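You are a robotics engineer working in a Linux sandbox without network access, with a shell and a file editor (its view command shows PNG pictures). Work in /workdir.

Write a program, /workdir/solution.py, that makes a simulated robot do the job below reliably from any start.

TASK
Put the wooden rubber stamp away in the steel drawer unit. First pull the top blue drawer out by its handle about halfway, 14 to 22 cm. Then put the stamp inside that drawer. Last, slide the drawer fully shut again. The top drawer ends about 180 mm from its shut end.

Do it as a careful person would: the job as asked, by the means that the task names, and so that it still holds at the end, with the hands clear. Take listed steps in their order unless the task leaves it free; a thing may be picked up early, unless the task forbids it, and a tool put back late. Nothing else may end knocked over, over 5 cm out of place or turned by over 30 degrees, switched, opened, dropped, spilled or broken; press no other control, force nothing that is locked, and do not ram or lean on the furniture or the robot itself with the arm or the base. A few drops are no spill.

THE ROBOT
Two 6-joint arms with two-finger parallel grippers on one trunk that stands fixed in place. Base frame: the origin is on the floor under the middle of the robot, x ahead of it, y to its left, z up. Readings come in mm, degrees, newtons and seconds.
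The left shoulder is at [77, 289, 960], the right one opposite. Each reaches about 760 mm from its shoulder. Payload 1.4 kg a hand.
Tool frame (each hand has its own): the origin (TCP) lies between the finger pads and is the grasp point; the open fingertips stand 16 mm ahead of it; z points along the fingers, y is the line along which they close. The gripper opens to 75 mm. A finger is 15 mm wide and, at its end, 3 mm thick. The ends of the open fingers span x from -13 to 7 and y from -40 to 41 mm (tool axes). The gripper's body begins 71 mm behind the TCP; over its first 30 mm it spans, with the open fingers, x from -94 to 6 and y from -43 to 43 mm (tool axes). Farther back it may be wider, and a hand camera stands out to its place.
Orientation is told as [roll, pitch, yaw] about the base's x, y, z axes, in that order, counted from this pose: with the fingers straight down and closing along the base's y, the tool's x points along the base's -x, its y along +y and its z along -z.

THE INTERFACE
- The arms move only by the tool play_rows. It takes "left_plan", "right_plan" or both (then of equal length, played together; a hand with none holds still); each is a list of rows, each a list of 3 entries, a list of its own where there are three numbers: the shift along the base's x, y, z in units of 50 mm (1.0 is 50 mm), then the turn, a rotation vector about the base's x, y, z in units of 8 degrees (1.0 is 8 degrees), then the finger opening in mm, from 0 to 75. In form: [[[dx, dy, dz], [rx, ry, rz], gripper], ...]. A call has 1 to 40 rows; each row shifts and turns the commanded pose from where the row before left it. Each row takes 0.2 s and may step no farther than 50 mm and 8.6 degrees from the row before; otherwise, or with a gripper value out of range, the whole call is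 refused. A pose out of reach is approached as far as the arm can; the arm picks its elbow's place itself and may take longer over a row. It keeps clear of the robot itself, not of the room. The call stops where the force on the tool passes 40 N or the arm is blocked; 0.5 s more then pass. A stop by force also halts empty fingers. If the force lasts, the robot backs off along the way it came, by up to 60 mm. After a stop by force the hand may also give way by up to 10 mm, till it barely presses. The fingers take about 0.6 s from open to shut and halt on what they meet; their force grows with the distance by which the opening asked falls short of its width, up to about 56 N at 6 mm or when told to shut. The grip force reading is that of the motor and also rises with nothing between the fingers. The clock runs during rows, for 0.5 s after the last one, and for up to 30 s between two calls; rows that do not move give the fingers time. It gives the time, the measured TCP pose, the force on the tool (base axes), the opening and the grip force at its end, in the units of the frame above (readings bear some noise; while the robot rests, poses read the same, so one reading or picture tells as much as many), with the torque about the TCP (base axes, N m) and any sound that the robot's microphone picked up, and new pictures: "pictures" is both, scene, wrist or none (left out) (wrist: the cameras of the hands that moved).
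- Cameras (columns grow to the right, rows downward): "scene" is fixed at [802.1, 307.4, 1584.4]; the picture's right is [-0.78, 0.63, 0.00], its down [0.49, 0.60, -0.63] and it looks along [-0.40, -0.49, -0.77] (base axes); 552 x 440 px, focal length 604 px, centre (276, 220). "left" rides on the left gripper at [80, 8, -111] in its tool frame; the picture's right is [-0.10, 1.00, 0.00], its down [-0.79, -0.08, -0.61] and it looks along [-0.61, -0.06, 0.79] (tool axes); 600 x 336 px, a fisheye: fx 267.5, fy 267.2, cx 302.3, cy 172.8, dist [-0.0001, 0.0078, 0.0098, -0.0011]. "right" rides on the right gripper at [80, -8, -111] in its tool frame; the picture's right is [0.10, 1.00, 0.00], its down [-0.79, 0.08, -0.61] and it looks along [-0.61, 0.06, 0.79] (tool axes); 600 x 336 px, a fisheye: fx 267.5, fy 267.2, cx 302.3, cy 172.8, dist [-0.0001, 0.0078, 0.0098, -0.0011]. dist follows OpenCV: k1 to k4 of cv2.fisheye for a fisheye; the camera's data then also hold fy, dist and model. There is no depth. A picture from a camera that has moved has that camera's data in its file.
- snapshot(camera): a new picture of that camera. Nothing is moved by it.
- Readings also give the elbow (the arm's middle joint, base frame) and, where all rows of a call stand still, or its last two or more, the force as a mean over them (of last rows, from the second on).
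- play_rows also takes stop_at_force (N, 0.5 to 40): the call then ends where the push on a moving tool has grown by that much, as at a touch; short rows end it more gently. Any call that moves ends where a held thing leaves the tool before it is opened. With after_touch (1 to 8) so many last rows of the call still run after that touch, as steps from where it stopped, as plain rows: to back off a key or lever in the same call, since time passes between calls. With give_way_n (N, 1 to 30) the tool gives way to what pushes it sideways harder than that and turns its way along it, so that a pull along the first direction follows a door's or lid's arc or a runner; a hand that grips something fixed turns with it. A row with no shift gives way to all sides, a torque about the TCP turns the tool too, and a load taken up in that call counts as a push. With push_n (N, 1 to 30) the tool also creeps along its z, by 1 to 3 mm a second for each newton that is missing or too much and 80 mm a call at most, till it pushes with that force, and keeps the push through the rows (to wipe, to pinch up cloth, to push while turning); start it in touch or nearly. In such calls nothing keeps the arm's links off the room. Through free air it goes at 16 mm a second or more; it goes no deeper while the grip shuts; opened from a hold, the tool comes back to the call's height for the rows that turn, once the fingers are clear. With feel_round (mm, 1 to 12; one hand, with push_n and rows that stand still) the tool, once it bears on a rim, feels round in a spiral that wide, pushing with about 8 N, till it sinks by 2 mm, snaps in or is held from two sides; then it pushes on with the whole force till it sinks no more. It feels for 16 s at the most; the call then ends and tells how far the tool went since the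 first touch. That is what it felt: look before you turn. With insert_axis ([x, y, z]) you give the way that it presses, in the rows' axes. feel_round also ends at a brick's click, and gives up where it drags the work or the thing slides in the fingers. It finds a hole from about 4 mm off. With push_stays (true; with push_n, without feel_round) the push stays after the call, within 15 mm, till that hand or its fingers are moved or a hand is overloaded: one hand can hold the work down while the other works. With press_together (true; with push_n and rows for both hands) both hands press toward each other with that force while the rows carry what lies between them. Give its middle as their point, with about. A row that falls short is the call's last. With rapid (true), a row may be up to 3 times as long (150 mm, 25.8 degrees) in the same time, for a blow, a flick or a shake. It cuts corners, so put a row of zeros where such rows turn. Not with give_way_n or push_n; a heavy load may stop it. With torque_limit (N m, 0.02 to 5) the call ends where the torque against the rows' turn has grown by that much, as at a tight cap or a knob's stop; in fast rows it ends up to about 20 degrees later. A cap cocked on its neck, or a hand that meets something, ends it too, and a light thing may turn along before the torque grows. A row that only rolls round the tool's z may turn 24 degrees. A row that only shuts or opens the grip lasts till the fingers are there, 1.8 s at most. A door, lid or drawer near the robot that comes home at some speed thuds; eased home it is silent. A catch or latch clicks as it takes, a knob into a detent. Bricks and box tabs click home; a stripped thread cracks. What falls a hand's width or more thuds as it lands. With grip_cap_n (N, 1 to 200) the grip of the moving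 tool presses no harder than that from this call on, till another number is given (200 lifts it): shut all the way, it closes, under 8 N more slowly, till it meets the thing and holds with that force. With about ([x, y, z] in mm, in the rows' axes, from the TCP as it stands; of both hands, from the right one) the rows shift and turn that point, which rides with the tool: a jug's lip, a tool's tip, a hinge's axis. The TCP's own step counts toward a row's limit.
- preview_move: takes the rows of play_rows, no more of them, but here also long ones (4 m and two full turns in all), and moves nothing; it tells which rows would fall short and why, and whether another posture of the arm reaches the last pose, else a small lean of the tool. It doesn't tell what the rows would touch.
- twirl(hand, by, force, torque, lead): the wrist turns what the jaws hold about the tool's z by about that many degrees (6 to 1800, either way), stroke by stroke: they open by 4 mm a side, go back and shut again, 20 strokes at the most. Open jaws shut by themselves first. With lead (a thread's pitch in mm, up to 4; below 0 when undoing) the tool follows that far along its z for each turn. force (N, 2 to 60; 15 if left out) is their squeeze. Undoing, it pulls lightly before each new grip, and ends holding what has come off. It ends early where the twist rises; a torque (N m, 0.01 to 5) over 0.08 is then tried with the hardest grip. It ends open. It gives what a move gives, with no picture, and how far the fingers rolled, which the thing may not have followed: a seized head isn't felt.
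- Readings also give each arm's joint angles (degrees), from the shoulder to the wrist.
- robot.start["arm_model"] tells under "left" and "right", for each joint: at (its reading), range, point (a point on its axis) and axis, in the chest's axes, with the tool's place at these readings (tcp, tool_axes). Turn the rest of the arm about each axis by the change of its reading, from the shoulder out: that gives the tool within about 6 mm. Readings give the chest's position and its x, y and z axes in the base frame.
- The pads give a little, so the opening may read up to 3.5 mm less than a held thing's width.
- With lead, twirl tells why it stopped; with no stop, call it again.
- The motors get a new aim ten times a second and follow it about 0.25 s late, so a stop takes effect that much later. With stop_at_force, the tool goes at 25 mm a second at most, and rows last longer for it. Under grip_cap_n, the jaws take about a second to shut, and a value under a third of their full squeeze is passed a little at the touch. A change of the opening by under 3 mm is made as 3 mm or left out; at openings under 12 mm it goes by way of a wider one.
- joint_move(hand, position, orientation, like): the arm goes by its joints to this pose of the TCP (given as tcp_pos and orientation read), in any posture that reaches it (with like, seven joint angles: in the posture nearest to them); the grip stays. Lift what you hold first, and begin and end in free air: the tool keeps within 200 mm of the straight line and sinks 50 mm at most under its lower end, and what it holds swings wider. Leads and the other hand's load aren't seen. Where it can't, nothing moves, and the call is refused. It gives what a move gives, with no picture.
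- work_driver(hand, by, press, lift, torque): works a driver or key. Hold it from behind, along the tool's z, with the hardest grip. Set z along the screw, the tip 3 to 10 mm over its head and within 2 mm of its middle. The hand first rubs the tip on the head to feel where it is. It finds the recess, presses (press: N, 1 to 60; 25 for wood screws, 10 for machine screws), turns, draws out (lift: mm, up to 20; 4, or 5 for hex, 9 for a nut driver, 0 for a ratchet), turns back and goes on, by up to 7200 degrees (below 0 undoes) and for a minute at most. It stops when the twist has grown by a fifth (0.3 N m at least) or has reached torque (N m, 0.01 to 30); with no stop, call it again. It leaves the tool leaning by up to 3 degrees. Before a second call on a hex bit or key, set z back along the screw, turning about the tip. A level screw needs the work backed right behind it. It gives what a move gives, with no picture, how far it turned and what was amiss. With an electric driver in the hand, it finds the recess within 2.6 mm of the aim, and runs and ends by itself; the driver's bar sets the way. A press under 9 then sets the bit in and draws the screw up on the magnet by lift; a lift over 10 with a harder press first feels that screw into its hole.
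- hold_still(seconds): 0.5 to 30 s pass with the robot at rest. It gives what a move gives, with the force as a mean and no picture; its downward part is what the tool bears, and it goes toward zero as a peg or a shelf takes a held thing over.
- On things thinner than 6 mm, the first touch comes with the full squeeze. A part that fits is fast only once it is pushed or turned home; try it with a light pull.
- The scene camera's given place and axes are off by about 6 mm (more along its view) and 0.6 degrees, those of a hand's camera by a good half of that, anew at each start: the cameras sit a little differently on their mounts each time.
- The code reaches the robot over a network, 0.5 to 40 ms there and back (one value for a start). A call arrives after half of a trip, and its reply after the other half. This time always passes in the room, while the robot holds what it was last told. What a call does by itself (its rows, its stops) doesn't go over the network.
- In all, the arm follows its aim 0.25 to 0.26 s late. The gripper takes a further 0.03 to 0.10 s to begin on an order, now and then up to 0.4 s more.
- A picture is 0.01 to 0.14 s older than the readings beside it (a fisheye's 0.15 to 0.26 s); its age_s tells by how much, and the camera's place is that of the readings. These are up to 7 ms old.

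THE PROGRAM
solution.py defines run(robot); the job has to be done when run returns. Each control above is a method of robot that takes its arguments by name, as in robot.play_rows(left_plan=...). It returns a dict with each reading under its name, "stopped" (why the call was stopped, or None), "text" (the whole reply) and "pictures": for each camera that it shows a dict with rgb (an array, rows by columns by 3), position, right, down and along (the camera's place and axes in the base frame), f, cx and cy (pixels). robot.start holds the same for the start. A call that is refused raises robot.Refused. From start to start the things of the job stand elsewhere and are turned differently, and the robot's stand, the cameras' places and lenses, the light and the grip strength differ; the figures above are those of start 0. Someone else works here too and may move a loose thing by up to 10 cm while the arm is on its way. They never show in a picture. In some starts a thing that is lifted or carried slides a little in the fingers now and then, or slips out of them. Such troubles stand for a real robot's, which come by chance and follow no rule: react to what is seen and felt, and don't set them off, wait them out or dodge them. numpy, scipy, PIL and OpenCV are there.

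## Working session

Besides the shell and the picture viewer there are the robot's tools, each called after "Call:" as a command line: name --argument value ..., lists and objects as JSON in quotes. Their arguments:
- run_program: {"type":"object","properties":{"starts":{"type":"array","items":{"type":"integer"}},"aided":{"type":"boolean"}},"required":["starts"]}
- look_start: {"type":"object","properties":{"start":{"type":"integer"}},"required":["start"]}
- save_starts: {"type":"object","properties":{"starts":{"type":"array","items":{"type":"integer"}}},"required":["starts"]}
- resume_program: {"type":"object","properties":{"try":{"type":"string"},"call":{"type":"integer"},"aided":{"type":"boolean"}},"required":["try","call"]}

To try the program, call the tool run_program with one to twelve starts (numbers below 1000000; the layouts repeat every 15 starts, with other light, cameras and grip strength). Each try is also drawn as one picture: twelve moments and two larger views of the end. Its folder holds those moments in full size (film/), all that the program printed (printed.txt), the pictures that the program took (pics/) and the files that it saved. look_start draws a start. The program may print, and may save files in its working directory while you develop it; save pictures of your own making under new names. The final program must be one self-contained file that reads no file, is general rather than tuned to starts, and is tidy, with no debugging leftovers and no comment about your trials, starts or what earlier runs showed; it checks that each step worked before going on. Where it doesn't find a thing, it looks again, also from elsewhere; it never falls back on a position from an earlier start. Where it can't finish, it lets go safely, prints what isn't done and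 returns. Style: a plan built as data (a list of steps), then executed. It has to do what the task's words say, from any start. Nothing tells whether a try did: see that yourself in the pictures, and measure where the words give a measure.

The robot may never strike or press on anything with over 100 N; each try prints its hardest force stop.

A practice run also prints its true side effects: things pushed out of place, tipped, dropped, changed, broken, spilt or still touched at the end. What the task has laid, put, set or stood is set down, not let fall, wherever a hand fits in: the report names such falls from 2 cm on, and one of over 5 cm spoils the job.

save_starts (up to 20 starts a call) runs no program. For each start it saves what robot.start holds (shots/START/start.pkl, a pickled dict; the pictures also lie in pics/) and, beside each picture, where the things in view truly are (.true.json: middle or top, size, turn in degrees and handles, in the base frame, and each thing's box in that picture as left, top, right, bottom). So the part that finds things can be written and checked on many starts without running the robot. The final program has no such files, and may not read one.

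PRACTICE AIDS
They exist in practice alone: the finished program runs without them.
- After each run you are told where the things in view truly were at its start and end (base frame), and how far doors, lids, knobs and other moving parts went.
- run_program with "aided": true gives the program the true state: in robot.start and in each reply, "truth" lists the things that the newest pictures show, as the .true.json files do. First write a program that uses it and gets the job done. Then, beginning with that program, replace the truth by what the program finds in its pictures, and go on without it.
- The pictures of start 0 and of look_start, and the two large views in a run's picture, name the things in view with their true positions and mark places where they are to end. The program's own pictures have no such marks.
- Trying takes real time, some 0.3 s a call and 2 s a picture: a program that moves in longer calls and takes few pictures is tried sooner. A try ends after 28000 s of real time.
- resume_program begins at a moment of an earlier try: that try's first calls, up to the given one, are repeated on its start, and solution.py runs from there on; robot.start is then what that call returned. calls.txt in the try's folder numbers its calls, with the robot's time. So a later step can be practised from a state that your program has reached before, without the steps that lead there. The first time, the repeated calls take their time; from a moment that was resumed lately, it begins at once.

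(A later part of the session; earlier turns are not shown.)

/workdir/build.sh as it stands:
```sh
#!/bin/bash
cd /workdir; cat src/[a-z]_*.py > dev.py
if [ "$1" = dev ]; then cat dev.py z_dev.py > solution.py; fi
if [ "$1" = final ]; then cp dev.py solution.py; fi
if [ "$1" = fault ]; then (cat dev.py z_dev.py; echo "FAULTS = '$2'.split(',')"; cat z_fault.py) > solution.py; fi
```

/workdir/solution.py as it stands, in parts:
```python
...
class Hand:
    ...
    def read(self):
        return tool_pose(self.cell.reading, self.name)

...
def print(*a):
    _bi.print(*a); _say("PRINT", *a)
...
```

```bash
cd /workdir && ./build.sh final && awk 'length>120' solution.py | wc -l && sed -n '/^def plan_pick/,/^def plan_view/p' solution.py && cp solution.py final_candidate_2.py && python -c "
import ast;ast.parse(open('solution.py').read())
print([930000+k*3016 for k in range(20)],[(930000+k*3016)%15 for k in range(20)])"; ls runs | sed 's/.*start//' | sort -u | grep -E '^9[3-9]'
```

```text
0
def plan_pick(cell, sighting):
    """The hand and tool axes that can take the stamp and set it down in the drawer.

    A very flat hand, or one that comes close to other things, is the last choice.
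    """
    standing = sighting.rest == "standing"
    shank = sighting.pose.R[:, 2]
    yaws = np.arange(0, 360, 15.0) if standing else \
        np.degrees(np.arctan2(shank[1], shank[0])) + np.array([0, 180, -20, 160, 20, 200])
    fixed, things = unit_boxes(cell.opening)[1:3] + well_walls(cell.opening), cell.clutter.boxes(cautious=True)
    options = []
    for hand, sway, lean in itertools.product(cell.hands, range(-60, 41, 10), (0, -8, 8, -16, 16)):
        axes = turns_about(EZ, yaws) @ TOOL_DOWN @ turn_deg(EY, sway) @ turn_deg(EX, lean)
        ways = [[pick_pose(sighting, one, back) for back in PICK_STAGES] for one in axes]
        places = np.array([[pose.p for pose in way + [way[-1].shifted(CARRY_ABOVE * EZ)]] for way in ways])
        least, by_things = (hand.pose_margins(places, np.repeat(axes[:, None], places.shape[1], 1), ROUND_KNOB,
                                              boxes, 15.0 if standing else 11.0).min(1) for boxes in (fixed, things))
        if not standing:
            least = np.minimum(least, [block_margin(sighting, way[-1]) for way in ways])
        roll = hand.arm.solve(*hand.as_read(places[:, -1], axes))[0][:, 5]
        cost = 0.006 * abs(sway) + 0.012 * abs(lean) + 0.06 * np.abs(roll) + 0.1 * (hand is not cell.worker)
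        for earlier in cell.tried_axes:
            cost += 0.15 * (np.linalg.norm(turn_between(earlier, axes), axis=1) < np.radians(25))
        worth = np.minimum(np.minimum(least, by_things), 1.5) - cost - 0.7 * (abs(sway) > 40)
        worth[(least < 0.15) | (by_things < -0.7)] = -np.inf
        options += [(worth[best], hand, axes[best]) for best in np.argsort(-worth)[:1 if standing else 2]]
    chosen = (-np.inf, None, None)
    for worth, hand, axes in sorted(options, key=lambda option: -option[0])[:30]:
        if min(worth, 1.2) + 0.2 * worth <= chosen[0]:
            break
        held = pick_pose(sighting, axes).inverse() @ sighting.pose
        _, place_worth, place_margin = plan_set_down(cell, hand, held, axes, np.arange(0, 360, 30))
        total = min(worth, place_worth) + 0.2 * worth
        if place_margin > 0.15 and total > chosen[0]:
            chosen = (total, hand, axes)
    if chosen[1] is None:
        raise Failure("neither hand can take the stamp to the drawer")
    return chosen[1:]


def plan_view(cell, targets, avoid=()):
[930000, 933016, 936032, 939048, 942064, 945080, 948096, 951112, 954128, 957144, 960160, 963176, 966192, 969208, 972224, 975240, 978256, 981272, 984288, 987304] [0, 1, 2, 3, 4, 5, 6, 7, 8, 9, 10, 11, 12, 13, 14, 0, 1, 2, 3, 4]
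968126
989220
```

Call:
run_program --starts '[930000,933016,936032,939048,942064,945080,948096,951112,954128,957144,960160,963176]'

```text
start 930000: the program ran to its end; ended at 165 s after 89 calls; force stops 0; side effects: none; picture: runs/040_start930000/film.png
truly, at the start (base frame, mm): top drawer middle [528.0, -203.0, 593.0], slid to 0.0 (shut 0.0, open 360.0); rubber stamp middle [583.0, -106.0, 784.0], turned -62.0 degrees; red reject tray middle [678.0, -411.0, 780.0], turned -135.0 degrees
truly, at the end (base frame, mm): top drawer middle [528.0, -203.0, 593.0], slid to -0.0 (shut 0.0, open 360.0); rubber stamp middle [423.0, -271.0, 584.0], turned 88.0 degrees; red reject tray middle [678.0, -411.0, 780.0], turned -135.0 degrees
truly, parts that move: top drawer slides from 0 (shut) to 360 (open) mm: 0 at the start, 0 to 181.8 on the way, -0 at the end; middle drawer slides from 0 (shut) to 360 (open) mm: 0 at the start, 0 to 0 on the way, 0 at the end; spray bottle trigger turns from 0 (shut) to 20 (open) degrees: -0 at the start, -0 to -0 on the way, -0 at the end; kitchen scale tare button slides from 0 (shut) to 2 (open) mm: -0 at the start, -0 to -0 on the way, -0 at the end
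The stamp is in the top drawer, and the drawer is shut.

start 933016: the program ran to its end; ended at 157 s after 94 calls; force stops 0; side effects: none; picture: runs/040_start933016/film.png
truly, at the start (base frame, mm): top drawer middle [617.0, 30.0, 593.0], slid to 0.0 (shut 0.0, open 360.0); rubber stamp middle [584.0, -84.0, 784.0], turned 114.0 degrees; spray bottle trigger middle [737.0, 205.0, 970.0], turned to -0.0 degrees (shut 0.0, open 20.0); spray bottle middle [774.0, 205.0, 880.0], turned 0.0 degrees; red reject tray middle [764.0, 30.0, 780.0], turned -90.0 degrees
truly, at the end (base frame, mm): top drawer middle [617.0, 30.0, 593.0], slid to -0.0 (shut 0.0, open 360.0); rubber stamp middle [572.0, -89.0, 584.0], turned 173.0 degrees
truly, parts that move: top drawer slides from 0 (shut) to 360 (open) mm: 0 at the start, 0 to 175.5 on the way, -0 at the end; spray bottle trigger turns from 0 (shut) to 20 (open) degrees: -0 at the start, -0 to -0 on the way, -0 at the end; middle drawer slides from 0 (shut) to 360 (open) mm: 0 at the start, 0 to 0 on the way, 0 at the end
The stamp is in the top drawer, and the drawer is shut.

start 936032: the program ran to its end; ended at 150 s after 84 calls; force stops 0; side effects: none; picture: runs/040_start936032/film.png
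truly, at the start (base frame, mm): top drawer middle [556.0, 104.0, 593.0], slid to 0.0 (shut 0.0, open 360.0); rubber stamp middle [622.0, 197.0, 784.0], turned -60.0 degrees; spray bottle trigger middle [623.0, 418.0, 970.0], turned to -0.0 degrees (shut 0.0, open 20.0); kitchen scale tare button middle [416.0, 480.0, 769.0], slid to -0.0 (shut 0.0, open 2.0); spray bottle middle [649.0, 444.0, 880.0], turned 45.0 degrees; kitchen scale middle [438.0, 580.0, 759.0], turned -45.0 degrees
truly, at the end (base frame, mm): top drawer middle [556.0, 104.0, 593.0], slid to -0.0 (shut 0.0, open 360.0); spray bottle trigger middle [623.0, 418.0, 970.0], turned to -0.0 degrees (shut 0.0, open 20.0); kitchen scale middle [438.0, 580.0, 759.0], turned -45.0 degrees; ink pad middle [322.0, 710.0, 758.0], turned -45.0 degrees; spray bottle middle [649.0, 444.0, 880.0], turned 45.0 degrees; belt stop button middle [568.0, 723.0, 813.0], slid to -0.0 (shut 0.0, open 4.0); belt start button middle [528.0, 763.0, 813.0], slid to -0.0 (shut 0.0, open 4.0)
truly, parts that move: top drawer slides from 0 (shut) to 360 (open) mm: 0 at the start, 0 to 181.4 on the way, -0 at the end; spray bottle trigger turns from 0 (shut) to 20 (open) degrees: -0 at the start, -0 to -0 on the way, -0 at the end; kitchen scale tare button slides from 0 (shut) to 2 (open) mm: -0 at the start, -0 to -0 on the way, -0 at the end; belt stop button slides from 0 (shut) to 4 (open) mm: -0 at the start, -0 to -0 on the way, -0 at the end; belt start button slides from 0 (shut) to 4 (open) mm: -0 at the start, -0 to -0 on the way, -0 at the end; belt speed dial turns from 0 (shut) to 180 (open) degrees: 0 at the start, 0 to 0 on the way, 0 at the end; middle drawer slides from 0 (shut) to 360 (open) mm: 0 at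 the start, 0 to 0 on the way, 0 at the end
The stamp is in the top drawer, and the drawer is shut.

start 939048: the program ran to its end; ended at 152 s after 85 calls; force stops 0; side effects: none; picture: runs/040_start939048/film.png
truly, at the start (base frame, mm): top drawer middle [528.0, -203.0, 593.0], slid to 0.0 (shut 0.0, open 360.0); rubber stamp middle [456.0, -364.0, 784.0], turned 73.0 degrees; red reject tray middle [612.0, -477.0, 780.0], turned -135.0 degrees; spray bottle trigger middle [717.0, -334.0, 970.0], turned to -0.0 degrees (shut 0.0, open 20.0); spray bottle middle [743.0, -360.0, 880.0], turned -45.0 degrees
truly, at the end (base frame, mm): top drawer middle [528.0, -203.0, 593.0], slid to -0.0 (shut 0.0, open 360.0); rubber stamp middle [406.0, -265.0, 584.0], turned 132.0 degrees; red reject tray middle [612.0, -477.0, 780.0], turned -135.0 degrees; spray bottle trigger middle [717.0, -334.0, 970.0], turned to -0.0 degrees (shut 0.0, open 20.0)
truly, parts that move: top drawer slides from 0 (shut) to 360 (open) mm: 0 at the start, 0 to 180.5 on the way, -0 at the end; spray bottle trigger turns from 0 (shut) to 20 (open) degrees: -0 at the start, -0 to -0 on the way, -0 at the end; middle drawer slides from 0 (shut) to 360 (open) mm: 0 at the start, 0 to 0 on the way, 0 at the end
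The stamp is in the top drawer, and the drawer is shut.

start 942064: the program ran to its end; ended at 129 s after 75 calls; force stops 0; side effects: none; picture: runs/040_start942064/film.png
truly, at the start (base frame, mm): top drawer middle [280.0, -417.0, 593.0], slid to 0.0 (shut 0.0, open 360.0); rubber stamp middle [316.0, -353.0, 784.0], turned -91.0 degrees; spray bottle trigger middle [372.0, -643.0, 970.0], turned to -0.0 degrees (shut 0.0, open 20.0); spray bottle middle [372.0, -680.0, 880.0], turned -90.0 degrees; red reject tray middle [197.0, -670.0, 780.0], turned 180.0 degrees
truly, at the end (base frame, mm): top drawer middle [280.0, -417.0, 593.0], slid to -0.0 (shut 0.0, open 360.0); rubber stamp middle [337.0, -372.0, 596.0], turned -121.0 degrees; spray bottle trigger middle [372.0, -643.0, 970.0], turned to -0.0 degrees (shut 0.0, open 20.0); spray bottle middle [372.0, -680.0, 880.0], turned -90.0 degrees; red reject tray middle [197.0, -670.0, 780.0], turned 180.0 degrees
truly, parts that move: top drawer slides from 0 (shut) to 360 (open) mm: 0 at the start, 0 to 182.3 on the way, -0 at the end; spray bottle trigger turns from 0 (shut) to 20 (open) degrees: -0 at the start, -0 to -0 on the way, -0 at the end; middle drawer slides from 0 (shut) to 360 (open) mm: 0 at the start, 0 to 0 on the way, 0 at the end; kitchen scale tare button slides from 0 (shut) to 2 (open) mm: -0 at the start, -0 to -0 on the way, -0 at the end
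The stamp is in the top drawer, and the drawer is shut.

start 945080: the program ran to its end; ended at 152 s after 85 calls; force stops 0; side effects: none; picture: runs/040_start945080/film.png
truly, at the start (base frame, mm): top drawer middle [528.0, -61.0, 593.0], slid to 0.0 (shut 0.0, open 360.0); rubber stamp middle [501.0, -57.0, 784.0], turned 165.0 degrees; red reject tray middle [684.0, -217.0, 780.0], turned -135.0 degrees
truly, at the end (base frame, mm): top drawer middle [528.0, -61.0, 593.0], slid to -0.0 (shut 0.0, open 360.0)
truly, parts that move: top drawer slides from 0 (shut) to 360 (open) mm: 0 at the start, 0 to 179.4 on the way, -0 at the end; middle drawer slides from 0 (shut) to 360 (open) mm: 0 at the start, 0 to 0 on the way, 0 at the end; spray bottle trigger turns from 0 (shut) to 20 (open) degrees: -0 at the start, -0 to -0 on the way, -0 at the end; kitchen scale tare button slides from 0 (shut) to 2 (open) mm: -0 at the start, -0 to -0 on the way, -0 at the end
The stamp is in the top drawer, and the drawer is shut.

start 948096: the program ran to its end; ended at 184 s after 112 calls; force stops 0; side effects: none; picture: runs/040_start948096/film.png
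truly, at the start (base frame, mm): top drawer middle [567.0, 80.0, 593.0], slid to 0.0 (shut 0.0, open 360.0); rubber stamp middle [491.0, -40.0, 784.0], turned 155.0 degrees; spray bottle trigger middle [693.0, 255.0, 970.0], turned to -0.0 degrees (shut 0.0, open 20.0); red reject tray middle [720.0, 80.0, 780.0], turned -90.0 degrees
truly, at the end (base frame, mm): top drawer middle [567.0, 80.0, 593.0], slid to -0.0 (shut 0.0, open 360.0); spray bottle trigger middle [693.0, 255.0, 970.0], turned to -0.0 degrees (shut 0.0, open 20.0)
truly, parts that move: top drawer slides from 0 (shut) to 360 (open) mm: 0 at the start, 0 to 158.9 on the way, -0 at the end; spray bottle trigger turns from 0 (shut) to 20 (open) degrees: -0 at the start, -0 to -0 on the way, -0 at the end; middle drawer slides from 0 (shut) to 360 (open) mm: 0 at the start, 0 to 0 on the way, 0 at the end
The stamp is in the top drawer, and the drawer is shut.

start 951112: the program ran to its end; ended at 142 s after 78 calls; force stops 0; side effects: none; picture: runs/040_start951112/film.png
truly, at the start (base frame, mm): top drawer middle [563.0, -167.0, 593.0], slid to 0.0 (shut 0.0, open 360.0); rubber stamp middle [485.0, -170.0, 784.0], turned 28.0 degrees
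truly, at the end (base frame, mm): top drawer middle [563.0, -167.0, 593.0], slid to -0.0 (shut 0.0, open 360.0); rubber stamp middle [454.0, -214.0, 584.0], turned -33.0 degrees
truly, parts that move: top drawer slides from 0 (shut) to 360 (open) mm: 0 at the start, 0 to 180.9 on the way, -0 at the end; middle drawer slides from 0 (shut) to 360 (open) mm: 0 at the start, 0 to 0 on the way, 0 at the end; spray bottle trigger turns from 0 (shut) to 20 (open) degrees: -0 at the start, -0 to -0 on the way, -0 at the end
The stamp is in the top drawer, and the drawer is shut.

start 954128: the program ran to its end; ended at 169 s after 94 calls; force stops 0; side effects: none; picture: runs/040_start954128/film.png
truly, at the start (base frame, mm): top drawer middle [528.0, -203.0, 593.0], slid to 0.0 (shut 0.0, open 360.0); rubber stamp middle [619.0, -179.0, 784.0], turned 143.0 degrees
truly, at the end (base frame, mm): top drawer middle [528.0, -203.0, 593.0], slid to -0.0 (shut 0.0, open 360.0); rubber stamp middle [418.0, -275.0, 584.0], turned 82.0 degrees
truly, parts that move: top drawer slides from 0 (shut) to 360 (open) mm: 0 at the start, 0 to 180.9 on the way, -0 at the end; middle drawer slides from 0 (shut) to 360 (open) mm: 0 at the start, 0 to 0 on the way, 0 at the end; spray bottle trigger turns from 0 (shut) to 20 (open) degrees: -0 at the start, -0 to -0 on the way, -0 at the end; kitchen scale tare button slides from 0 (shut) to 2 (open) mm: -0 at the start, -0 to -0 on the way, -0 at the end
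The stamp is in the top drawer, and the drawer is shut.

start 957144: the program ran to its end; ended at 158 s after 83 calls; force stops 0; side effects: none; picture: runs/040_start957144/film.png
truly, at the start (base frame, mm): top drawer middle [563.0, -97.0, 593.0], slid to 0.0 (shut 0.0, open 360.0); rubber stamp middle [585.0, -229.0, 784.0], turned 77.0 degrees; red reject tray middle [654.0, -364.0, 780.0], turned -135.0 degrees; spray bottle trigger middle [759.0, -221.0, 970.0], turned to -0.0 degrees (shut 0.0, open 20.0)
truly, at the end (base frame, mm): top drawer middle [563.0, -97.0, 593.0], slid to -0.0 (shut 0.0, open 360.0); rubber stamp middle [447.0, -148.0, 584.0], turned 148.0 degrees; red reject tray middle [654.0, -364.0, 780.0], turned -135.0 degrees
truly, parts that move: top drawer slides from 0 (shut) to 360 (open) mm: 0 at the start, 0 to 181.3 on the way, -0 at the end; spray bottle trigger turns from 0 (shut) to 20 (open) degrees: -0 at the start, -0 to -0 on the way, -0 at the end; middle drawer slides from 0 (shut) to 360 (open) mm: 0 at the start, 0 to 0 on the way, 0 at the end; kitchen scale tare button slides from 0 (shut) to 2 (open) mm: -0 at the start, -0 to -0 on the way, -0 at the end
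The stamp is in the top drawer, and the drawer is shut.

start 960160: the program ran to its end; ended at 156 s after 81 calls; force stops 0; side effects: none; picture: runs/040_start960160/film.png
truly, at the start (base frame, mm): top drawer middle [528.0, -132.0, 593.0], slid to 0.0 (shut 0.0, open 360.0); rubber stamp middle [381.0, -121.0, 784.0], turned -124.0 degrees; red reject tray middle [658.0, -361.0, 780.0], turned -135.0 degrees; spray bottle trigger middle [762.0, -218.0, 970.0], turned to -0.0 degrees (shut 0.0, open 20.0); spray bottle middle [788.0, -244.0, 880.0], turned -45.0 degrees
truly, at the end (base frame, mm): top drawer middle [528.0, -132.0, 593.0], slid to -0.0 (shut 0.0, open 360.0); rubber stamp middle [413.0, -188.0, 584.0], turned -64.0 degrees; red reject tray middle [658.0, -361.0, 780.0], turned -135.0 degrees
truly, parts that move: top drawer slides from 0 (shut) to 360 (open) mm: 0 at the start, 0 to 181.2 on the way, -0 at the end; spray bottle trigger turns from 0 (shut) to 20 (open) degrees: -0 at the start, -0 to -0 on the way, -0 at the end; middle drawer slides from 0 (shut) to 360 (open) mm: 0 at the start, 0 to 0 on the way, 0 at the end
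The stamp is in the top drawer, and the drawer is shut.

start 963176: the program ran to its end; ended at 134 s after 76 calls; force stops 0; side effects: none; picture: runs/040_start963176/film.png
truly, at the start (base frame, mm): top drawer middle [280.0, -467.0, 593.0], slid to 0.0 (shut 0.0, open 360.0); rubber stamp middle [282.0, -448.0, 784.0], turned -4.0 degrees; spray bottle trigger middle [455.0, -612.0, 970.0], turned to -0.0 degrees (shut 0.0, open 20.0); red reject tray middle [280.0, -638.0, 780.0], turned 180.0 degrees; spray bottle middle [455.0, -649.0, 880.0], turned -90.0 degrees
truly, at the end (base frame, mm): top drawer middle [280.0, -467.0, 593.0], slid to -0.0 (shut 0.0, open 360.0); rubber stamp middle [363.0, -425.0, 596.0], turned 26.0 degrees; spray bottle trigger middle [455.0, -612.0, 970.0], turned to -0.0 degrees (shut 0.0, open 20.0); spray bottle middle [455.0, -649.0, 880.0], turned -90.0 degrees; red reject tray middle [280.0, -638.0, 780.0], turned 180.0 degrees
truly, parts that move: top drawer slides from 0 (shut) to 360 (open) mm: 0 at the start, 0 to 183.8 on the way, -0 at the end; spray bottle trigger turns from 0 (shut) to 20 (open) degrees: -0 at the start, -0 to -0 on the way, -0 at the end; middle drawer slides from 0 (shut) to 360 (open) mm: 0 at the start, 0 to 0 on the way, 0 at the end; kitchen scale tare button slides from 0 (shut) to 2 (open) mm: -0 at the start, -0 to -0 on the way, -0 at the end
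The stamp is in the top drawer, and the drawer is shut.
```

```bash
cd /workdir && cmp solution.py final_candidate_2.py && echo same && wc -l solution.py && ls runs | tail -15 && ls runs/040_start936032 runs/040_start936032/pics | head -60
```

```text
same
1875 solution.py
039_start3
039_start39
039_start9
040_start930000
040_start933016
040_start936032
040_start939048
040_start942064
040_start945080
040_start948096
040_start951112
040_start954128
040_start957144
040_start960160
040_start963176
runs/040_start936032:
calls.txt
film
film.png
pics
printed.txt
solution.py

runs/040_start936032/pics:
000_left.json
000_left.png
000_right.json
000_right.png
000_scene.json
000_scene.png
001_scene.json
001_scene.png
002_left.json
002_left.png
003_right.json
003_right.png
008_right.json
008_right.png
012_right.json
012_right.png
015_right.json
015_right.png
028_right.json
028_right.png
029_scene.json
029_scene.png
034_left.json
034_left.png
039_left.json
039_left.png
042_left.json
042_left.png
049_left.json
049_left.png
053_left.json
053_left.png
056_left.json
056_left.png
060_left.json
060_left.png
076_left.json
076_left.png
077_scene.json
077_scene.png
080_left.json
080_left.png
084_left.json
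084_left.png
087_left.json
087_left.png
100_left.json
100_left.png
```

Call:
run_program --starts '[966192,969208,972224]'

```text
start 966192: the program ran to its end; ended at 168 s after 88 calls; force stops 0; side effects: none; picture: runs/041_start966192/film.png
truly, at the start (base frame, mm): top drawer middle [493.0, -167.0, 593.0], slid to 0.0 (shut 0.0, open 360.0); rubber stamp middle [349.0, -171.0, 784.0], turned -17.0 degrees; red reject tray middle [607.0, -412.0, 780.0], turned -135.0 degrees; spray bottle trigger middle [711.0, -269.0, 970.0], turned to -0.0 degrees (shut 0.0, open 20.0); spray bottle middle [737.0, -295.0, 880.0], turned -45.0 degrees
truly, at the end (base frame, mm): top drawer middle [493.0, -167.0, 593.0], slid to -0.0 (shut 0.0, open 360.0); red reject tray middle [607.0, -412.0, 780.0], turned -135.0 degrees; spray bottle trigger middle [711.0, -269.0, 970.0], turned to -0.0 degrees (shut 0.0, open 20.0)
truly, parts that move: top drawer slides from 0 (shut) to 360 (open) mm: 0 at the start, 0 to 182.8 on the way, -0 at the end; spray bottle trigger turns from 0 (shut) to 20 (open) degrees: -0 at the start, -0 to -0 on the way, -0 at the end; middle drawer slides from 0 (shut) to 360 (open) mm: 0 at the start, 0 to 0 on the way, 0 at the end
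The stamp is in the top drawer, and the drawer is shut.

start 969208: the program ran to its end; ended at 177 s after 108 calls; force stops 0; side effects: none; picture: runs/041_start969208/film.png
truly, at the start (base frame, mm): top drawer middle [617.0, -70.0, 593.0], slid to 0.0 (shut 0.0, open 360.0); rubber stamp middle [621.0, -100.0, 784.0], turned -95.0 degrees
truly, at the end (base frame, mm): top drawer middle [617.0, -70.0, 593.0], slid to -0.0 (shut 0.0, open 360.0)
truly, parts that move: top drawer slides from 0 (shut) to 360 (open) mm: 0 at the start, 0 to 181.1 on the way, -0 at the end; middle drawer slides from 0 (shut) to 360 (open) mm: 0 at the start, 0 to 0 on the way, 0 at the end; spray bottle trigger turns from 0 (shut) to 20 (open) degrees: -0 at the start, -0 to -0 on the way, -0 at the end; kitchen scale tare button slides from 0 (shut) to 2 (open) mm: -0 at the start, -0 to -0 on the way, -0 at the end
The stamp is in the top drawer, and the drawer is shut.

start 972224: the program ran to its end; ended at 164 s after 88 calls; force stops 0; side effects: none; picture: runs/041_start972224/film.png
truly, at the start (base frame, mm): top drawer middle [563.0, -167.0, 593.0], slid to 0.0 (shut 0.0, open 360.0); rubber stamp middle [634.0, -151.0, 784.0], turned 86.0 degrees
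truly, at the end (base frame, mm): top drawer middle [563.0, -167.0, 593.0], slid to -0.0 (shut 0.0, open 360.0); rubber stamp middle [462.0, -198.0, 584.0], turned 108.0 degrees
truly, parts that move: top drawer slides from 0 (shut) to 360 (open) mm: 0 at the start, 0 to 180.3 on the way, -0 at the end; middle drawer slides from 0 (shut) to 360 (open) mm: 0 at the start, 0 to 0 on the way, 0 at the end; spray bottle trigger turns from 0 (shut) to 20 (open) degrees: -0 at the start, -0 to -0 on the way, -0 at the end
The stamp is in the top drawer, and the drawer is shut.
```

View /workdir/runs/041_start966192/film.png

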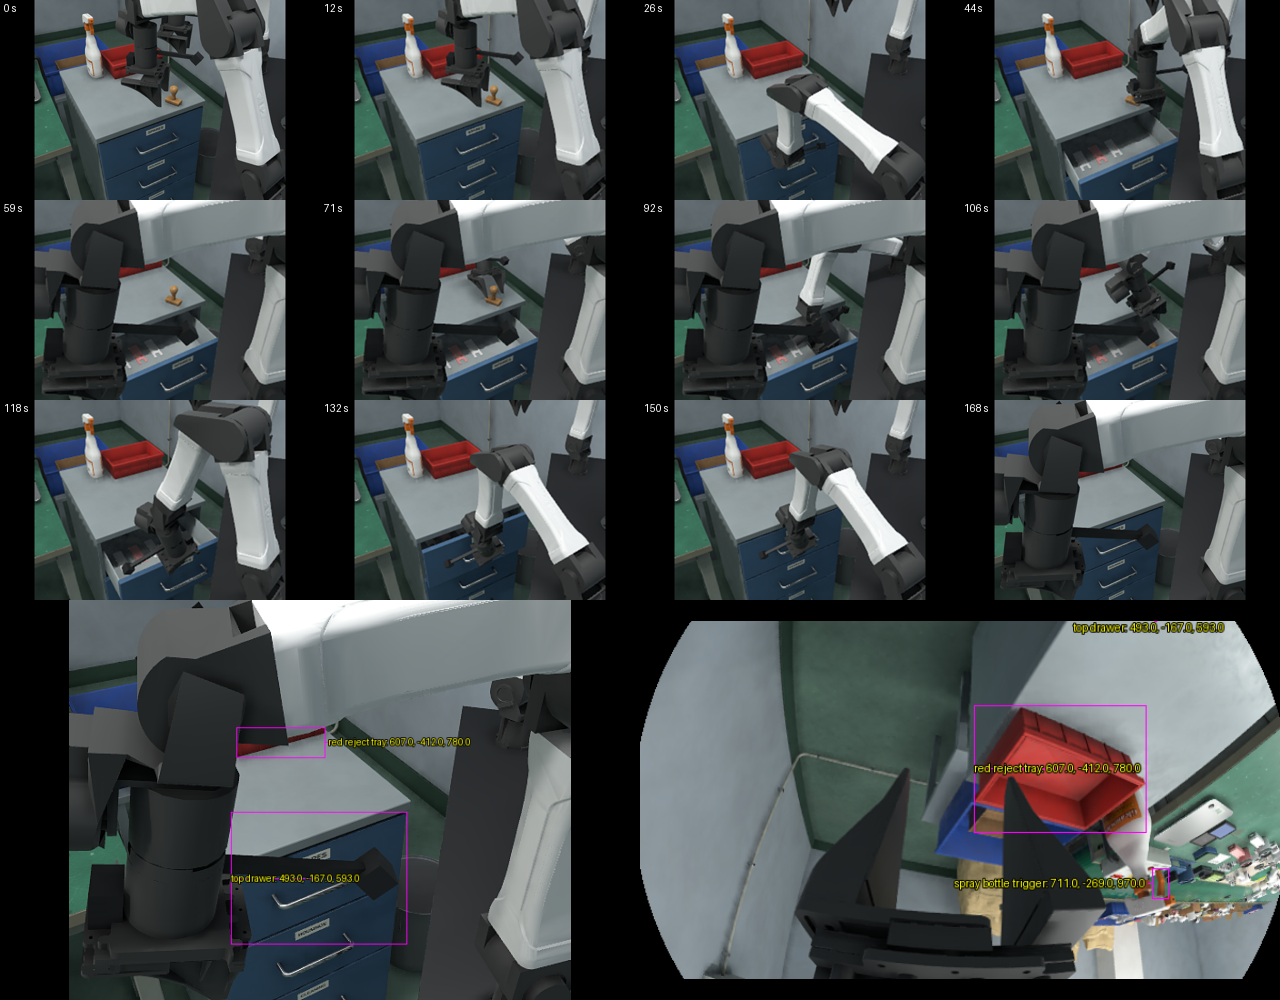

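```bash
cd /workdir && for d in runs/040_* runs/041_*; do echo $d; cat $d/printed.txt; ls $d/pics/*.png | tail -7 | xargs -n1 basename | tr '\n' ' '; echo; done; ls runs/041_start966192/film; cat runs/041_start966192/calls.txt | tail -40
```

```text
runs/040_start930000
The stamp is in the top drawer, and the drawer is shut.
060_right.png 063_right.png 080_right.png 084_right.png 087_right.png 091_right.png 108_right.png 
runs/040_start933016
The stamp is in the top drawer, and the drawer is shut.
084_right.png 085_scene.png 088_right.png 092_right.png 095_right.png 099_right.png 114_right.png 
runs/040_start936032
The stamp is in the top drawer, and the drawer is shut.
060_left.png 076_left.png 077_scene.png 080_left.png 084_left.png 087_left.png 100_left.png 
runs/040_start939048
The stamp is in the top drawer, and the drawer is shut.
056_right.png 060_right.png 076_right.png 080_right.png 083_right.png 087_right.png 103_right.png 
runs/040_start942064
The stamp is in the top drawer, and the drawer is shut.
049_right.png 053_right.png 066_right.png 070_right.png 073_right.png 077_right.png 090_right.png 
runs/040_start945080
The stamp is in the top drawer, and the drawer is shut.
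057_right.png 060_right.png 076_right.png 081_left.png 085_left.png 088_left.png 103_left.png 
runs/040_start948096
The stamp is in the top drawer, and the drawer is shut.
095_right.png 098_right.png 109_right.png 112_right.png 116_right.png 119_right.png 135_right.png 
runs/040_start951112
The stamp is in the top drawer, and the drawer is shut.
050_right.png 055_right.png 058_right.png 074_right.png 078_right.png 081_right.png 094_right.png 
runs/040_start954128
The stamp is in the top drawer, and the drawer is shut.
061_right.png 065_right.png 082_right.png 085_right.png 091_right.png 096_right.png 113_right.png 
runs/040_start957144
The stamp is in the top drawer, and the drawer is shut.
054_right.png 057_right.png 061_right.png 077_right.png 081_right.png 084_right.png 100_right.png 
runs/040_start960160
The stamp is in the top drawer, and the drawer is shut.
052_right.png 055_right.png 059_right.png 075_right.png 079_right.png 082_right.png 098_right.png 
runs/040_start963176
The stamp is in the top drawer, and the drawer is shut.
052_right.png 055_right.png 066_right.png 070_right.png 074_right.png 078_right.png 091_right.png 
runs/041_start966192
The stamp is in the top drawer, and the drawer is shut.
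057_right.png 061_right.png 079_right.png 085_left.png 088_left.png 092_left.png 107_left.png 
runs/041_start969208
The stamp is in the top drawer, and the drawer is shut.
093_right.png 097_right.png 104_right.png 107_right.png 111_right.png 114_right.png 128_right.png 
runs/041_start972224
The stamp is in the top drawer, and the drawer is shut.
062_right.png 078_right.png 079_scene.png 082_right.png 086_right.png 089_right.png 106_right.png 
00_0s.png
01_12s.png
02_26s.png
03_44s.png
04_59s.png
05_71s.png
06_92s.png
07_106s.png
08_118s.png
09_132s.png
10_150s.png
11_168s.png
49 86.9 s play_rows
50 87.7 s play_rows
51 87.7 s snapshot
52 90.6 s play_rows
53 91.4 s play_rows
54 92.5 s play_rows
55 93.6 s play_rows
56 94.8 s play_rows
57 95.9 s play_rows
58 97.1 s play_rows
59 98.2 s play_rows
60 99.3 s play_rows
61 100.5 s play_rows
62 101.2 s play_rows
63 102.4 s play_rows
64 105.9 s play_rows
65 106.7 s play_rows
66 106.7 s snapshot
67 112.3 s play_rows
68 118.2 s play_rows
69 119.0 s play_rows
70 119.0 s snapshot
71 122.1 s play_rows
72 122.8 s play_rows
73 122.9 s snapshot
74 125.2 s play_rows
75 126.0 s play_rows
76 126.0 s snapshot
77 128.2 s play_rows
78 132.0 s play_rows
79 133.7 s play_rows
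80 139.2 s play_rows
81 144.8 s play_rows
82 150.3 s play_rows
83 155.9 s play_rows
84 158.0 s play_rows
85 159.8 s play_rows
86 160.5 s play_rows
87 160.5 s snapshot
88 167.8 s play_rows
```

```bash
cd /workdir && python3 - <<'E'
import glob, os
from PIL import Image, ImageDraw
runs=['040_start936032','040_start945080','040_start948096','041_start966192','041_start969208']
W,H=400,224
sheet=Image.new('RGB',(W*4,H*len(runs)))
d=ImageDraw.Draw(sheet)
for r,n in enumerate(runs):
    ps=[p for p in sorted(glob.glob(f'runs/{n}/pics/*.png')) if 'scene' not in p][-5:-1]
    for c,p in enumerate(ps):
        sheet.paste(Image.open(p).convert('RGB').resize((W,H),Image.LANCZOS),(c*W,r*H))
        d.text((c*W+4,r*H+4),n[4:]+' '+os.path.basename(p),fill=(255,255,0))
sheet.save('/tmp/after_release_sheet.png')
E
```

```text
(no output)
```

View /tmp/after_release_sheet.png

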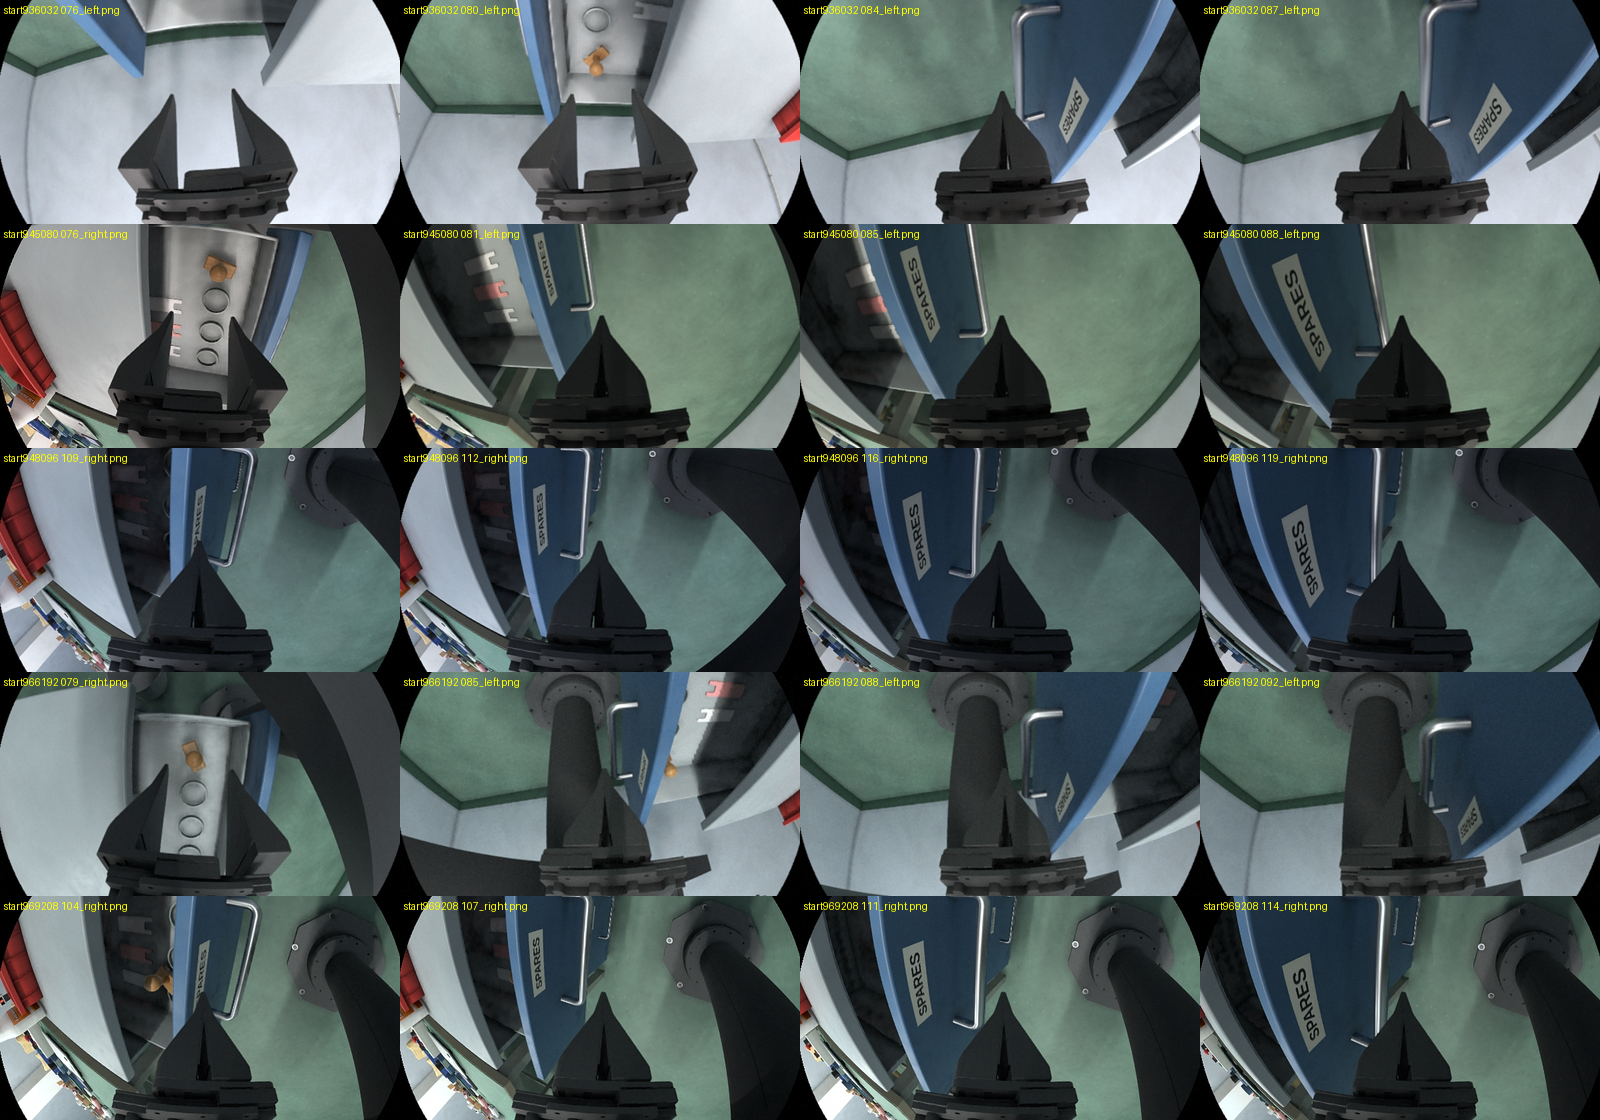

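```bash
cd /workdir && ls runs/040_start948096/pics/*.png | xargs -n1 basename | tr '\n' ' '; python3 - <<'E'
import glob, os
from PIL import Image, ImageDraw
n='040_start948096'
ps=sorted(glob.glob(f'runs/{n}/pics/*.png'))[-14:-5]
W,H=520,291
sheet=Image.new('RGB',(W*3,H*3))
d=ImageDraw.Draw(sheet)
for k,p in enumerate(ps):
    r,c=divmod(k,3)
    sheet.paste(Image.open(p).convert('RGB').resize((W,H),Image.LANCZOS),(c*W,r*H))
    d.text((c*W+4,r*H+4),os.path.basename(p),fill=(255,255,0))
sheet.save('/tmp/s948096.png')
E
```

```text
000_left.png 000_right.png 000_scene.png 001_scene.png 002_left.png 003_right.png 008_left.png 012_left.png 015_left.png 026_left.png 038_left.png 039_scene.png 045_right.png 048_right.png 052_right.png 060_right.png 064_right.png 069_right.png 072_right.png 088_right.png 091_right.png 095_right.png 098_right.png 109_right.png 112_right.png 116_right.png 119_right.png 135_right.png 
```

View /tmp/s948096.png

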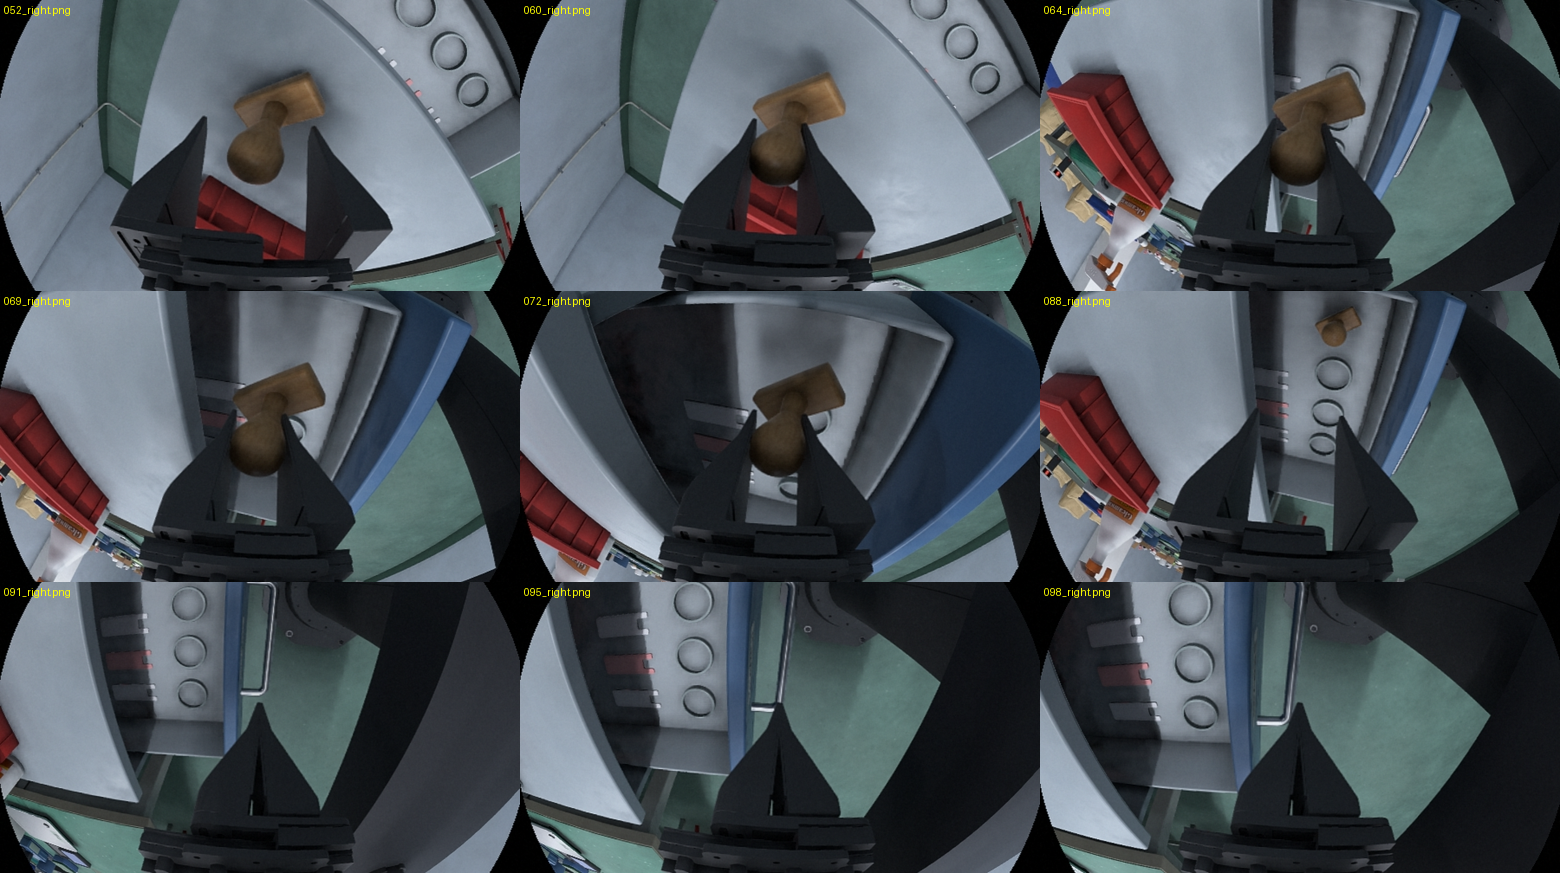

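View /workdir/runs/040_start948096/film.png

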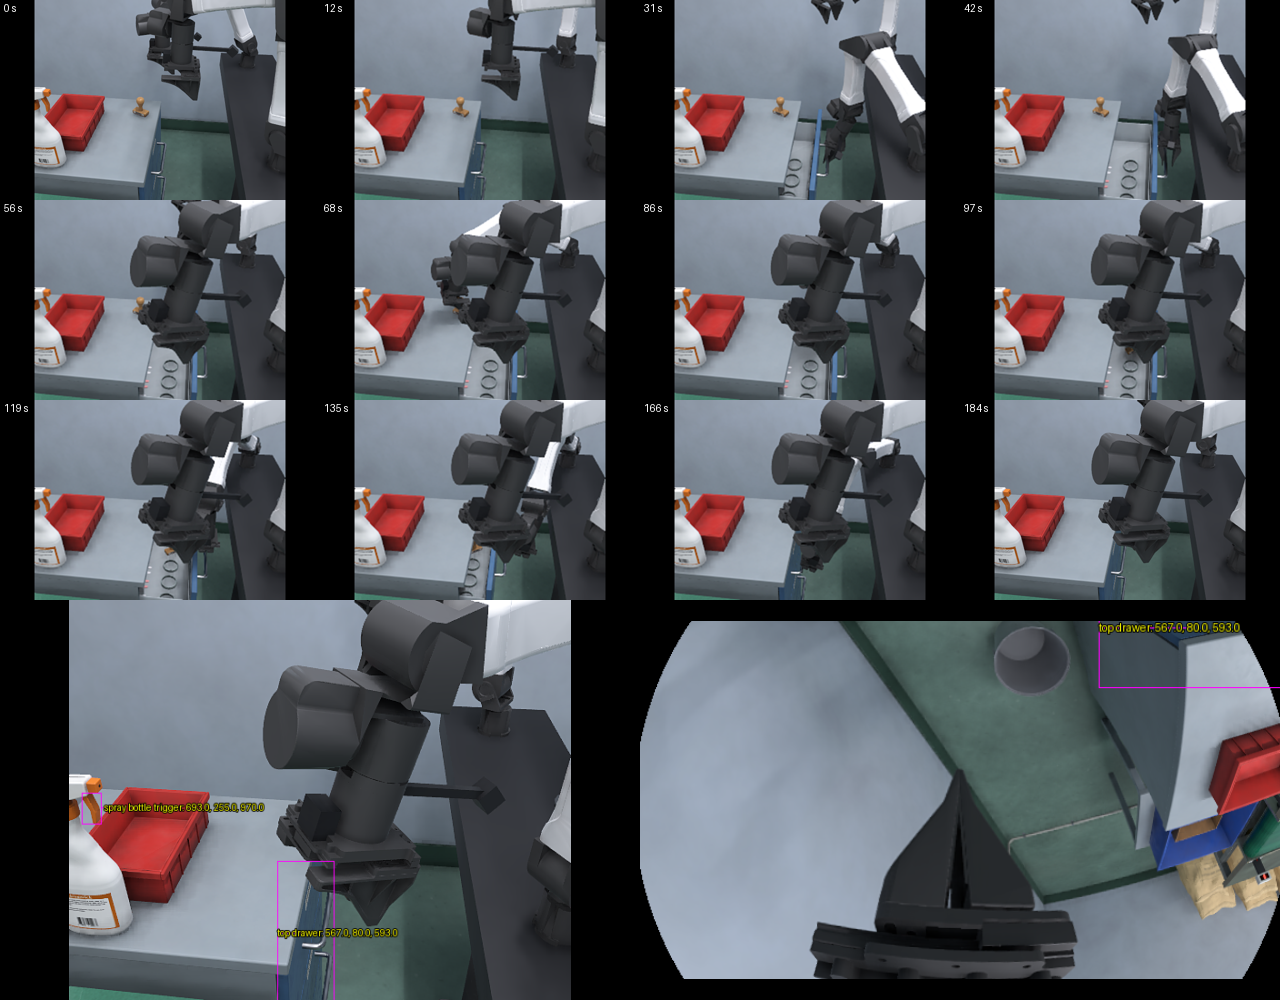

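```bash
cd /workdir && cmp solution.py runs/041_start972224/solution.py && cmp solution.py runs/040_start930000/solution.py && echo "same file as in the last 15 tries"; python3 -m py_compile solution.py && echo compiles; grep -nE '^(import|from) ' solution.py; echo "-- file access / leftovers:"; grep -nEi 'open\(|np\.load|np\.save|imread|imwrite|pickle|truth|debug|TODO|trial|layout' solution.py; echo "-- prints:"; grep -n 'print(' solution.py; tail -60 solution.py
```

```text
same file as in the last 15 tries
compiles
6:import collections
7:import itertools
8:import re
10:import cv2
11:import numpy as np
12:from scipy.optimize import least_squares
13:from scipy.spatial.distance import cdist
14:from scipy.spatial.transform import Rotation
-- file access / leftovers:
-- prints:
1849:            print(f"{goal}: {trouble}")
1873:        print("Not done: " + "; ".join(step.goal for step in undone) + ".")
1875:        print("The stamp is in the top drawer, and the drawer is shut.")
        lower_onto(hand, TOP_Z if hand.pose().p[0] < SLAB_FRONT else FLOOR_Z)
    hand.held = None
    back_off(cell, hand)


def clear_hands(cell):
    for hand in cell.hands:
        hand.park()


def hands_are_clear(cell):
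    return all(hand.parked for hand in cell.hands)


# ---------------------------------------------------------------- the plan

Step = collections.namedtuple("Step", "goal act check tries needs_last")

PLAN = [
    Step("find the drawer unit", survey, lambda cell: cell.unit is not None, tries=1, needs_last=False),
    Step("pull the top drawer half out", open_drawer, drawer_is_half_out, tries=4, needs_last=False),
    Step("put the stamp in the drawer", stow_stamp, stamp_is_in_drawer, tries=5, needs_last=True),
    Step("slide the drawer shut", shut_drawer, drawer_is_shut, tries=3, needs_last=False),
    Step("take the hands clear", clear_hands, hands_are_clear, tries=2, needs_last=False),
]


def attempt(cell, goal, action):
    """Gives what the action gives; after a failure it lets go and gives None."""
    for act in (action, let_go):
        try:
            return act(cell)
        except (Failure, cell.robot.Refused) as trouble:
            print(f"{goal}: {trouble}")
    return None


def work_through(cell, plan):
    """Repeats each step till its check passes, going back where the one before has come undone; gives what is left."""
    index, tried = 0, collections.Counter()
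    while index < len(plan) and tried[index] < plan[index].tries:
        step = plan[index]
        tried[index] += 1
        attempt(cell, step.goal, step.act)
        if attempt(cell, step.goal, step.check):
            index += 1
        elif step.needs_last and not attempt(cell, step.goal, plan[index - 1].check):
            index -= 1
    return plan[index:]


def run(robot):
    cell = Cell(robot)
    undone = work_through(cell, PLAN)
    if len(undone) > 1 and cell.unit is not None:
        undone = undone[:-1] + work_through(cell, PLAN[-1:])
    if undone:
        print("Not done: " + "; ".join(step.goal for step in undone) + ".")
    else:
        print("The stamp is in the top drawer, and the drawer is shut.")
```

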